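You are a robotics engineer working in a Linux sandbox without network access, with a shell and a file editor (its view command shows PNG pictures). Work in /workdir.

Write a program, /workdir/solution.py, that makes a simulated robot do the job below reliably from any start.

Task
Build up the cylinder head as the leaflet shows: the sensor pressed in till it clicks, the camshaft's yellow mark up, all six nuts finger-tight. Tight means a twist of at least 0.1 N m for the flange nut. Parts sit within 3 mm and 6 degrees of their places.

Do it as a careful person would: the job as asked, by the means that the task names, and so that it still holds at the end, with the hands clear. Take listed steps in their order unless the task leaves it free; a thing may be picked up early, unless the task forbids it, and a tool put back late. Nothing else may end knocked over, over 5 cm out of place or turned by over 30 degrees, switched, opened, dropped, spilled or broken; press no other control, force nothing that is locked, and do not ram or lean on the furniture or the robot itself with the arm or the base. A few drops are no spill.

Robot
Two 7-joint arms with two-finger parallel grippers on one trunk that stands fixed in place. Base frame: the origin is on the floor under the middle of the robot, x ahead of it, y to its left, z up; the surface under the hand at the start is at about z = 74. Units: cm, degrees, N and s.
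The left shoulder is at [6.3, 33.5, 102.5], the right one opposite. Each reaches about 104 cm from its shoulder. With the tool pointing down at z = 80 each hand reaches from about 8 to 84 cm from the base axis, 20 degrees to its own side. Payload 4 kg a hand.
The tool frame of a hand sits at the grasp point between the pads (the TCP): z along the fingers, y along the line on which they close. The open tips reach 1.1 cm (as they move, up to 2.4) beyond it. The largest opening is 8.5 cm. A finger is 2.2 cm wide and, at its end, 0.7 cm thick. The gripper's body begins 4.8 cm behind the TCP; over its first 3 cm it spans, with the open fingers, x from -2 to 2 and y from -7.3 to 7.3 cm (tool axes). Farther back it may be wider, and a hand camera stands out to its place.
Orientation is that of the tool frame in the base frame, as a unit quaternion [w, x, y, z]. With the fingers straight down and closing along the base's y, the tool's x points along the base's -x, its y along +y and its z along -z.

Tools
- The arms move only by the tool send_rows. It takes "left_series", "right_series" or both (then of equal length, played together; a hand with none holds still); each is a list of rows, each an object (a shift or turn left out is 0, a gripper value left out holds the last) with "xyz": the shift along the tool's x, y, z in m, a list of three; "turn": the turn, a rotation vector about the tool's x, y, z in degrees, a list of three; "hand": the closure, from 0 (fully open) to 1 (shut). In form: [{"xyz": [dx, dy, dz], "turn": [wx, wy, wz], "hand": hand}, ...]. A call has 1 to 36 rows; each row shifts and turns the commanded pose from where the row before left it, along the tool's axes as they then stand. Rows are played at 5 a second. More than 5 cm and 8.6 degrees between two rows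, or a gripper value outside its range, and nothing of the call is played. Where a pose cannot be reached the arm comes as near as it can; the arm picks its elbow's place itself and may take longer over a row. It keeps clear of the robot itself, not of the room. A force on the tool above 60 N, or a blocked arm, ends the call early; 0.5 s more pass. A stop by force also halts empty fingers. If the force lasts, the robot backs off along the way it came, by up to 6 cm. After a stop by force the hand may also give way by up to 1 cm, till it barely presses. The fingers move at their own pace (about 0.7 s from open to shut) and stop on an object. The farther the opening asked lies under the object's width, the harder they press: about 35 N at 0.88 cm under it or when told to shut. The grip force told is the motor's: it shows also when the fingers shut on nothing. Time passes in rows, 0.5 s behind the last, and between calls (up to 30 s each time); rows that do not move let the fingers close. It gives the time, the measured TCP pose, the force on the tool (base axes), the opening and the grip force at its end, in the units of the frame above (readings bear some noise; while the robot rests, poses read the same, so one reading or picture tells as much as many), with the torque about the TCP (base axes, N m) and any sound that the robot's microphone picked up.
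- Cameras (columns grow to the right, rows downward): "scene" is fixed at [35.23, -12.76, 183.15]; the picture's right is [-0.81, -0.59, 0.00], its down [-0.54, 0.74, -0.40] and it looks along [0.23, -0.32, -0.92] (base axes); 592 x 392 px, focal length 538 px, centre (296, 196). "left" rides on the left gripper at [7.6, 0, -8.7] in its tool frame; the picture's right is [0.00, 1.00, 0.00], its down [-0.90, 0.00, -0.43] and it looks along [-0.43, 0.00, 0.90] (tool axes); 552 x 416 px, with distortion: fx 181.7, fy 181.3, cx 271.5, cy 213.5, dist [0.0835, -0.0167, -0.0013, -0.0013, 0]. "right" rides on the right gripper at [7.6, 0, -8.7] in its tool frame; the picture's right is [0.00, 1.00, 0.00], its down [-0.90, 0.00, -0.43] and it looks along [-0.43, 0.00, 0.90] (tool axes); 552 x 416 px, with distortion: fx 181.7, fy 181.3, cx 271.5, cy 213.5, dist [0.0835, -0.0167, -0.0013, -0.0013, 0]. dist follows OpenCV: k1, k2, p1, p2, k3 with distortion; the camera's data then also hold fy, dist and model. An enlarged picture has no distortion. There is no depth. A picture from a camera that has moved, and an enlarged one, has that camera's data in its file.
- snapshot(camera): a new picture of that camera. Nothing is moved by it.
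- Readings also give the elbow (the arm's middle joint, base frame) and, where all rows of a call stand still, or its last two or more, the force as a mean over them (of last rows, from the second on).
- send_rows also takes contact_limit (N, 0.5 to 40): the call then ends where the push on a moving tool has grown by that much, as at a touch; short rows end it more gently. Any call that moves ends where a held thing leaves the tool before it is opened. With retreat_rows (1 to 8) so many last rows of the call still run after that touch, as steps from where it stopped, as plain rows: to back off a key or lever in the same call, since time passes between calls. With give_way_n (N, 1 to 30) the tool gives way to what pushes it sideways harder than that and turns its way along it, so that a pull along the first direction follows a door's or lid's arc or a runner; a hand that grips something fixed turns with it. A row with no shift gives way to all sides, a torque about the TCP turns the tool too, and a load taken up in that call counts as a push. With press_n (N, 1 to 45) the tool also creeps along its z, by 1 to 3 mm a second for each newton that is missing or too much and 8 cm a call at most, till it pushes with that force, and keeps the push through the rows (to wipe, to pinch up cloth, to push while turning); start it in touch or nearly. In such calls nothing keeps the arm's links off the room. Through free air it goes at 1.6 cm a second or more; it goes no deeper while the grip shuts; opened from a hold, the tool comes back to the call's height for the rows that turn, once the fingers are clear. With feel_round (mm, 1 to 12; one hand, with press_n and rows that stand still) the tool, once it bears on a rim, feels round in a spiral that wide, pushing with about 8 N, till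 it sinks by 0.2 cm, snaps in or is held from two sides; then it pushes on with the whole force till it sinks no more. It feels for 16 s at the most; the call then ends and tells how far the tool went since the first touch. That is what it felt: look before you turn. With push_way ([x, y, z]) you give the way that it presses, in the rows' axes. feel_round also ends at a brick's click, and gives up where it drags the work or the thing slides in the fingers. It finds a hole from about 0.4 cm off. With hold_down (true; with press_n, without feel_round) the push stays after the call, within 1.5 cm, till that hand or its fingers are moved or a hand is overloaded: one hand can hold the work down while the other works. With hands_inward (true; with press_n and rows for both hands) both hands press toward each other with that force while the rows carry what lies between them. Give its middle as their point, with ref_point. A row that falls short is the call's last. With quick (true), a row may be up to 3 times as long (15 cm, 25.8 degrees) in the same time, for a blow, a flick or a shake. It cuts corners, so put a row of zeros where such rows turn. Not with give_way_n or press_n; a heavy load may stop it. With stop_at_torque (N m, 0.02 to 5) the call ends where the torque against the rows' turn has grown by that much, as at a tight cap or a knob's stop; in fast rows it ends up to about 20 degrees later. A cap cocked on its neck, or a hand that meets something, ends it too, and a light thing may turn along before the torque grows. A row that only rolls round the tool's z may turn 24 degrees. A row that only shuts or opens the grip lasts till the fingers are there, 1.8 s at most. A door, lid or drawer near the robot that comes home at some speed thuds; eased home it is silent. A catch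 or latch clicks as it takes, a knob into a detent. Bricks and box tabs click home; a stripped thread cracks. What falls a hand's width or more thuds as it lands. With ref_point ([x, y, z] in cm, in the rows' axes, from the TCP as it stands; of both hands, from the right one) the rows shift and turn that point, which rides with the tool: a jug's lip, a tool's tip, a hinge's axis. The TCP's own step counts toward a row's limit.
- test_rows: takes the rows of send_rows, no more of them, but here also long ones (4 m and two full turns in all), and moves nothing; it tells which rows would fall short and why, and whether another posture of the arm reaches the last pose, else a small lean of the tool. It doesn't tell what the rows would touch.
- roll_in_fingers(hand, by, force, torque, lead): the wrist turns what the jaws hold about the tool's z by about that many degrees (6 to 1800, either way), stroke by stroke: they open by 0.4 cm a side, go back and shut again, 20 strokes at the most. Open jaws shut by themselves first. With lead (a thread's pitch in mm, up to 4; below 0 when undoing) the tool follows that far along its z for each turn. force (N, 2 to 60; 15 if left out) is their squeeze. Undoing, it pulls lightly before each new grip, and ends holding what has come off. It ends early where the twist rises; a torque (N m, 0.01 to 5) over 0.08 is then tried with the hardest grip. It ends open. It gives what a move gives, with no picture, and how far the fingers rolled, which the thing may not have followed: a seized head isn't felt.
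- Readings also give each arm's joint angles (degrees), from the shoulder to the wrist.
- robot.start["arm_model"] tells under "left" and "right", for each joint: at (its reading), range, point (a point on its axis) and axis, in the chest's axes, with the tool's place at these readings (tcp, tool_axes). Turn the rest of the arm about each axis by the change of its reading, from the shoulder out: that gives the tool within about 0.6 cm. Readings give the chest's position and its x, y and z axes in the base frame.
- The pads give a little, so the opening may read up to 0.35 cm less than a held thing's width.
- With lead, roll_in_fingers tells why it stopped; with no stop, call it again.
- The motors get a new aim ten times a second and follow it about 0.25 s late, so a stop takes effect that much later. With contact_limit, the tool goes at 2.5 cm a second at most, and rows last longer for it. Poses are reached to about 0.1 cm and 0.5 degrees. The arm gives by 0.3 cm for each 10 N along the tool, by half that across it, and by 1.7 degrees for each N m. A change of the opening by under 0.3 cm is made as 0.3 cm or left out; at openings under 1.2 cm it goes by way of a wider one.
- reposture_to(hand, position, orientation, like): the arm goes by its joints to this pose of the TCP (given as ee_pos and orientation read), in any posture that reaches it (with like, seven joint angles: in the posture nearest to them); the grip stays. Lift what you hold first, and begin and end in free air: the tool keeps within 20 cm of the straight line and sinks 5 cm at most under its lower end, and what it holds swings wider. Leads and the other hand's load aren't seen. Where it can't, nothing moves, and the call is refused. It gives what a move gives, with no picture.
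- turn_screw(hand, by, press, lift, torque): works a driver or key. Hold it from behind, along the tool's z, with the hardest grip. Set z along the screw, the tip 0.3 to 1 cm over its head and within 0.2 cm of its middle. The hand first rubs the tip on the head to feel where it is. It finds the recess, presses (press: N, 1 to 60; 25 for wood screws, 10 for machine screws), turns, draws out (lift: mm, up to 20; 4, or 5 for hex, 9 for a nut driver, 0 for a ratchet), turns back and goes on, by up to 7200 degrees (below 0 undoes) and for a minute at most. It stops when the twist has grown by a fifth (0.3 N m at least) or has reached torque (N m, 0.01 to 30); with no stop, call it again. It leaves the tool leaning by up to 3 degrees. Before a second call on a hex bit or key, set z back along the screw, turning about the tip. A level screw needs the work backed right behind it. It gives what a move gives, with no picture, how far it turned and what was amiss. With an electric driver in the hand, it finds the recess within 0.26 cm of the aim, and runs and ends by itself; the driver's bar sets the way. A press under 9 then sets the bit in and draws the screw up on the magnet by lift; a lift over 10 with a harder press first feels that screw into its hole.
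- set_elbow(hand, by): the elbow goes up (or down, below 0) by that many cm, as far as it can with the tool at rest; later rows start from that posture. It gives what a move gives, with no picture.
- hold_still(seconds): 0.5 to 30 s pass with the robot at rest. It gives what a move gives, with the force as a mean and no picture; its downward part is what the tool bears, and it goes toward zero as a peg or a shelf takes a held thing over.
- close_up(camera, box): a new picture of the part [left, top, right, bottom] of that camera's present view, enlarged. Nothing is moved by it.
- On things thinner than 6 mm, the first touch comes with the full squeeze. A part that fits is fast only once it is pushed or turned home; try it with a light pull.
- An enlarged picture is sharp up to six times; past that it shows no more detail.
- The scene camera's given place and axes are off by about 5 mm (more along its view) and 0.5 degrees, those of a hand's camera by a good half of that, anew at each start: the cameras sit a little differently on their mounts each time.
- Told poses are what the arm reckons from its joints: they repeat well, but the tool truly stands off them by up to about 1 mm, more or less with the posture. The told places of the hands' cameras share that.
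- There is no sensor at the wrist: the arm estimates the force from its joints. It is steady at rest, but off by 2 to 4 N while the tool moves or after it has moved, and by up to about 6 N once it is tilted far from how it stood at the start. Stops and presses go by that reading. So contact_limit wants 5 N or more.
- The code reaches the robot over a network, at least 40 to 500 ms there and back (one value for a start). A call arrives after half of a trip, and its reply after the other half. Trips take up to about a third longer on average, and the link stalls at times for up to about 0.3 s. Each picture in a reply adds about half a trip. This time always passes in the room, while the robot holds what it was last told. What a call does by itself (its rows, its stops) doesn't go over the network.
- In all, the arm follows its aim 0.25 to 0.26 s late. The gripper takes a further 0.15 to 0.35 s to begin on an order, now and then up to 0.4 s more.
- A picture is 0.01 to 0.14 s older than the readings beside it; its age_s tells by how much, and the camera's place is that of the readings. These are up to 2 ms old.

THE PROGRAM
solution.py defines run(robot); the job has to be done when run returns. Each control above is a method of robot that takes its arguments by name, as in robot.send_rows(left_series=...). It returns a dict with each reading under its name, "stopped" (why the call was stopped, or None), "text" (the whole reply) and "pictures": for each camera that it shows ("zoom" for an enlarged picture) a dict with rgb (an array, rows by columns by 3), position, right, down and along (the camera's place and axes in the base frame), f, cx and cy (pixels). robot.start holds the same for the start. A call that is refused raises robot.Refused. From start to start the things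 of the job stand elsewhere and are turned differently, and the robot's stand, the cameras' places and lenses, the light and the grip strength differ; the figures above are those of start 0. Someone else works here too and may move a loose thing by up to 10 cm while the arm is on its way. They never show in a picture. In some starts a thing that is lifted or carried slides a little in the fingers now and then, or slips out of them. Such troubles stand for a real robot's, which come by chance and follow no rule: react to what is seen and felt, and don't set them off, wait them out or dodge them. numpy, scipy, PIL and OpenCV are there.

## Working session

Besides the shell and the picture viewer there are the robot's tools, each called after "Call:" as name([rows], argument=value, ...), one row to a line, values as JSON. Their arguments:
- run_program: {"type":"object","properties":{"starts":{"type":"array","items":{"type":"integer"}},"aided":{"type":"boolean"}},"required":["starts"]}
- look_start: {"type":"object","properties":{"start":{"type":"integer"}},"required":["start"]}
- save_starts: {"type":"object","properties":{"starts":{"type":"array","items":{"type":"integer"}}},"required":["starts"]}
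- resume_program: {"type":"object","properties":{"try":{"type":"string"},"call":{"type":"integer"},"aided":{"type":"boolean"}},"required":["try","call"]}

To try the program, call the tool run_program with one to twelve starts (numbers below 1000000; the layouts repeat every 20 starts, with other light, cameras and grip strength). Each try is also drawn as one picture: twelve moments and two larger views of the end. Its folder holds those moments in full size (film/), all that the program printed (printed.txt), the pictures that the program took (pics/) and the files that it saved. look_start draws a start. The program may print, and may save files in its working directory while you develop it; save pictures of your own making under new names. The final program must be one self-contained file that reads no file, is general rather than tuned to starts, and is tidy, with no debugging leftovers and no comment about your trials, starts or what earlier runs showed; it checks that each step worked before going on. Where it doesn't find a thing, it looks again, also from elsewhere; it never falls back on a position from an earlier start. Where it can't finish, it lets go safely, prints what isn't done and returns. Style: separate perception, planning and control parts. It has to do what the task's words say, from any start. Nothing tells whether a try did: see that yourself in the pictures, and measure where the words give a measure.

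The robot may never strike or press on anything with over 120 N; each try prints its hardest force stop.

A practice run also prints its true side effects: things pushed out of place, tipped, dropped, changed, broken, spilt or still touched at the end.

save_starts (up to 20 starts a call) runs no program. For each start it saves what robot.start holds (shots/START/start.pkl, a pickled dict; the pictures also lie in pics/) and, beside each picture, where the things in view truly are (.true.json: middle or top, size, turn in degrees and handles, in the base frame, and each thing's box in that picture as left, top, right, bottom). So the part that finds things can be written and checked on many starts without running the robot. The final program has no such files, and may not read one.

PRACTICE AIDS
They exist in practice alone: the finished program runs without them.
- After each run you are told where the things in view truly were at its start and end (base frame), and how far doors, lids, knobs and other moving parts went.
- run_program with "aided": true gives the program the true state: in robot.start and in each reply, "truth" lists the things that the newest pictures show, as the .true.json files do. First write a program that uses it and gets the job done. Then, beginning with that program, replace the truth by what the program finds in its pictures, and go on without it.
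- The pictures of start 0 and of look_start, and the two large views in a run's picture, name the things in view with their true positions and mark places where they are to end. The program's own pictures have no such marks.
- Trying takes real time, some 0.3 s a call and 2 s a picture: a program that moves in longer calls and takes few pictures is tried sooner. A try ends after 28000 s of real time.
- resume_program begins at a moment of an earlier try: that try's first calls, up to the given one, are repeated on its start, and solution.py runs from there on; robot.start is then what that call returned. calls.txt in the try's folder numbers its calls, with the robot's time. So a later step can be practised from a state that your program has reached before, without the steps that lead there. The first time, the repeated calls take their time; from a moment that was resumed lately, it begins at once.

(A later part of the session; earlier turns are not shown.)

```bash
cd /workdir; for s in 108; do d=runs/030_start$s; echo == $d; grep -E "CHAOS|TROUBLE|GAVEUP|SHOVE|HAUL|END|INHEAD|PUT|lower False|Traceback|TAKE" $d/log.txt | awk '/CHAOS/{c=1} c' | sed -E 's/ hold \[[^]]*\]//; s/-0\.0([],])/0\1/g; s/ +/ /g' | grep -vE "PUT (adjuster|camshaft|sensor|follower|cap) seat|TROUBLE cross chaos" | grep -vE "TAKE . (adjuster|follower|cap|camshaft|sensor|nut).* up\[0(\.0)?, 0(\.0)?, 1.0\]" | cut -c1-135 | head -75; done
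```

```text
== runs/030_start108
[ 136 223.8] CHAOS follower [-10.74, -0.73, 18.93]
[ 146 237.9] TAKE r follower[-16.92, -4.43, 1.21] up[0.16, 0.18, 0.97] s0.87 cost 5.0 w 1.4 lean 10 8 -> [-12.3, 14.77, 0]
[ 158 266.1] PUT follower stop [-12.3, 14.77, 0.0]
[ 183 319.5] CHAOS follower [-18.17, 15.8, 5.99]
[ 212 384.9] TAKE r follower[-18.23, 1.74, 0.7] up[-1.0, 0, 0.0] s0.90 cost 11.81 w 5.9 lean 8 8 -> [-13.05, 14.73, 0.7]
[ 224 422.5] PUT follower stop [-13.05, 14.73, 0.7]
[ 226 429.8] TAKE r follower[-12.39, 14.71, 0.7] up[-1.0, 0, 0] s0.78 cost 7.52 w 5.9 lean 45 45 -> [50.47, -8.47, 0.4]
[ 242 470.5] PUT follower stop [-13.05, 14.73, 0.7]
[ 245 479.7] TAKE r follower[-12.26, 14.81, 0.7] up[-1.0, 0, 0] s0.76 cost 7.72 w 5.9 lean 30 60 -> [25.17, 21.9, 0.15]
[ 252 499.2] TROUBLE cross stopped in row 6 (right hand): the held thing left the tool; the commanded pose is now the measured one
[ 267 538.8] SHOVE r follower[-6.49, 17.6, 1.11] up[0.0, 0.09, -1.0] s0.93 from [-4.71, 19.37, 2.77] lean 0 [-3.82, -3.82, 0.0]
[ 274 594.3] TAKE r follower[-9.84, 14.09, 0.7] up[-1.0, 0, 0.0] s0.88 cost 10.61 w 1.7 lean 0 0 -> [24.6, 22.27, 0.7]
[ 286 634.4] PUT follower stop [24.6, 22.27, 0.7]
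[ 288 642.5] TAKE r follower[25.22, 22.0, 0.7] up[-1.0, 0.0, 0] s0.70 cost 7.55 w 5.9 lean 60 30 -> [40.5, 5.97, 0.55]
[ 300 669.3] PUT follower stop [40.5, 5.97, 0.0]
[ 324 712.3] TAKE r sensor[-2.76, 12.46, 0.94] up[-1.0, 0.0, 0] s0.80 cost 6.42 w 1.9 lean 0 0 -> [23.83, 21.86, 0.94]
[ 336 740.0] PUT sensor stop [23.83, 21.86, 0.94]
[ 339 748.2] TAKE r sensor[24.87, 21.49, 0.94] up[-1.0, 0.0, 0] s0.73 cost 3.36 w 1.9 lean 60 30 -> [8.8, 4.6, 8.41]
[ 410 877.3] CHAOS cap [21.05, 0.66, 17.07]
[ 444 935.6] CHAOS cap [8.61, -2.82, 19.14]
[ 483 1004.2] INHEAD cap[-4.46, 0.29, 14.2] up[-0.81, 0.59, -0.05] s0.58 179
[ 483 1004.2] INHEAD cap[3.44, -4.38, 7.05] up[0, -0.01, -1.0] s0.86 123
[ 483 1004.2] INHEAD cap[3.51, -4.37, 7.1] up[0.0, 0.03, -1.0] s0.81 151
[ 489 1035.7] TAKE r cap[3.52, -4.41, 7.07] up[0.0, 0.01, -1.0] s0.79 cost 12.09 w 6.6 lean 1 0 -> [35.6, 21.6, 1.8]
[ 504 1075.2] PUT cap stop [35.6, 21.6, 1.8]
[ 506 1088.9] TAKE r cap[35.67, 21.58, 0.8] up[0.0, 0, -1.0] s0.85 cost 11.11 w 1.8 lean 0 0 -> [25.2, 19.6, 1.8]
[ 518 1117.8] PUT cap stop [25.2, 19.6, 1.8]
[ 520 1132.6] TAKE r cap[25.35, 19.58, 0.8] up[0, 0.0, -1.0] s0.86 cost 8.07 w 6.6 lean 45 45 -> [40.63, 5.06, 0.93]
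[ 533 1165.3] PUT cap stop [40.63, 5.06, 0.88]
[ 535 1172.2] TAKE r cap[41.65, 4.83, 0.88] up[-1.0, 0, 0] s0.98 cost 3.1 w 6.6 lean 45 45 -> [0, 0.0, 11.33]
[ 564 1228.2] CHAOS nut [-1.5, 7.3, 14.6]
[ 590 1269.9] PUT nut seat [-10.5, -2.4, 13.8]
[ 601 1289.9] CHAOS nut [23.65, -6.55, 12.69]
[ 621 1321.7] PUT nut seat [0.0, 2.4, 13.8]
[ 632 1341.5] CHAOS nut [5.15, -5.61, 17.74]
[ 671 1409.8] INHEAD nut[-11.0, -4.75, 7.5] up[0.0, 0.0, 1.0] s0.00 0
[ 671 1409.8] INHEAD nut[1.63, 2.24, 14.26] up[-0.24, -0.06, 0.97] s0.45 133
[ 671 1409.8] INHEAD nut[5.65, -3.82, 7.09] up[-0.03, -0.96, -0.28] s0.74 160
[ 675 1434.6] TAKE l nut[5.63, -3.84, 7.07] up[-0.01, -0.95, -0.3] s0.61 cost 22.49 w 1.7 lean 27 34 -> [0.35, -12.35, 0.97]
[ 680 1449.1] TROUBLE grasp the fingers did not close on the flange nut
[ 683 1453.6] GAVEUP the fingers did not close on the flange nut ['nut[5.72, 20.15, 0.5] up[0, 0.0, 1.0] s0.74', 'nut[17.94, -7.34, 0.7
[ 689 1478.8] TAKE l nut[5.63, -3.84, 7.07] up[-0.01, -0.95, -0.3] s0.23 cost 26.75 w 1.7 lean 27 34 -> [0.35, -12.35, 0.97]
[ 694 1493.2] TROUBLE grasp the fingers did not close on the flange nut
[ 715 1532.3] PUT nut seat [10.5, 2.4, 13.8]
[ 726 1551.7] CHAOS nut [2.44, 2.57, 19.82]
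[ 764 1619.4] INHEAD nut[-0.37, 4.27, 6.96] up[0, -0.98, -0.21] s0.75 91
[ 764 1619.4] INHEAD nut[5.94, -3.81, 7.2] up[-0.01, -0.98, -0.18] s0.65 150
[ 764 1619.4] INHEAD nut[6.02, -3.87, 6.97] up[-0.01, -0.98, -0.18] s0.64 166
[ 766 1634.5] TAKE r nut[5.99, -3.83, 6.98] up[0, -0.98, -0.19] s0.71 cost 18.68 w 1.7 lean 19 19 -> [-0.47, 12.67, 0.89]
[ 772 1652.1] TROUBLE take the flange nut did not come up
[ 811 1723.0] INHEAD nut[-0.38, 4.26, 6.96] up[-0.01, -0.98, -0.2] s0.68 107
[ 811 1723.0] INHEAD nut[-0.36, 4.28, 6.95] up[0.01, -0.97, -0.26] s0.73 95
[ 811 1723.0] INHEAD nut[6.03, -3.79, 7.23] up[0, -0.95, -0.3] s0.72 128
[ 814 1745.4] TAKE l nut[6.03, -3.79, 7.23] up[0, -0.95, -0.3] s0.50 cost 22.21 w 1.7 lean 43 49 -> [-9.65, -12.35, 1.27]
[ 828 1779.3] PUT nut stop [10.0, -12.0, 1.1]
[ 833 1811.3] SHOVE l nut[10.03, -12.17, 0.6] up[0, 0.0, -1.0] s0.80 from [7.93, -11.16, 2.96] lean 20 [2.05, -2.05, 0.0]
[ 844 1870.2] SHOVE r nut[11.54, -13.15, 0.6] up[0.0, 0.0, -1.0] s0.80 from [9.06, -13.67, 2.9] lean 12 [2.68, 1.11, 0.0]
[ 853 1915.4] SHOVE l nut[13.16, -11.89, 0.6] up[0, 0.0, -1.0] s0.80 from [10.77, -11.8, 2.96] lean 20 [2.68, -1.11, 0.0]
[ 865 1976.9] SHOVE r nut[15.19, -12.69, 0.6] up[0.0, 0.0, -1.0] s0.72 from [17.13, -13.97, 2.9] lean 12 [-2.05, 2.05, 0.0]
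[ 874 2021.0] SHOVE l nut[13.28, -11.61, 0.6] up[0.0, 0.0, -1.0] s0.79 from [11.19, -10.6, 2.96] lean 20 [2.05, -2.05, 0.0]
[ 883 2064.2] TROUBLE choose no further flange nut is to be seen
[ 886 2068.5] GAVEUP no further flange nut is to be seen ['nut[17.94, -7.25, 0.78] up[-0.01, -0.98, -0.19] s0.79', 'nut[14.91, -12.51, 
[ 892 2094.3] SHOVE r nut[14.96, -12.48, 0.6] up[0.0, 0.0, -1.0] s0.68 from [14.49, -14.78, 2.9] lean 12 [0.0, 2.9, 0.0]
[ 901 2129.8] SHOVE r nut[15.58, -10.77, 0.6] up[0, 0.0, -1.0] s0.75 from [15.94, -8.47, 2.94] lean 12 [0, -2.9, 0.0]
[ 910 2180.7] SHOVE r nut[15.58, -13.12, 0.6] up[0, 0.0, -1.0] s0.66 from [17.35, -13.85, 2.9] lean 12 [-2.68, 1.11, 0.0]
[ 919 2215.9] SHOVE l nut[13.29, -12.21, 0.6] up[0, 0.0, -1.0] s0.73 from [11.12, -11.22, 2.96] lean 20 [2.05, -2.05, 0.0]
[ 930 2267.2] SHOVE r nut[14.87, -13.64, 0.6] up[0, 0.0, -1.0] s0.69 from [14.87, -15.74, 2.94] lean 12 [0.0, 2.9, 0.0]
[ 937 2298.1] TROUBLE choose no further flange nut is to be seen
[ 946 2332.2] SHOVE r nut[15.37, -11.28, 0.6] up[0, 0.0, -1.0] s0.76 from [15.27, -8.89, 2.83] lean 6 [0, -2.9, 0.0]
[ 955 2377.4] SHOVE r nut[15.41, -13.38, 0.6] up[0.0, 0.0, -1.0] s0.69 from [15.06, -15.83, 2.94] lean 12 [0.0, 2.9, 0.0]
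[ 964 2418.0] SHOVE r nut[16.08, -11.93, 0.6] up[0.0, 0.0, -1.0] s0.68 from [14.21, -9.92, 2.85] lean 6 [2.05, -2.05, 0.0]
[ 973 2458.7] SHOVE r nut[18.0, -7.2, 0.71] up[0.0, -0.98, -0.18] s0.84 from [18.57, -3.47, 2.86] lean 45 [-1.11, -2.68, 0.0]
[ 984 2512.0] SHOVE l nut[17.97, -13.23, 0.6] up[0.0, 0.0, -1.0] s0.75 from [19.7, -14.84, 2.96] lean 20 [-2.68, 1.11, 0.0]
[ 990 2539.9] TROUBLE choose there is no way to take the flange nut
[1003 2580.9] SHOVE l nut[15.95, -12.37, 0.6] up[0.0, 0.0, -1.0] s0.89 from [17.69, -13.99, 2.96] lean 20 [-2.68, 1.11, 0.0]
```

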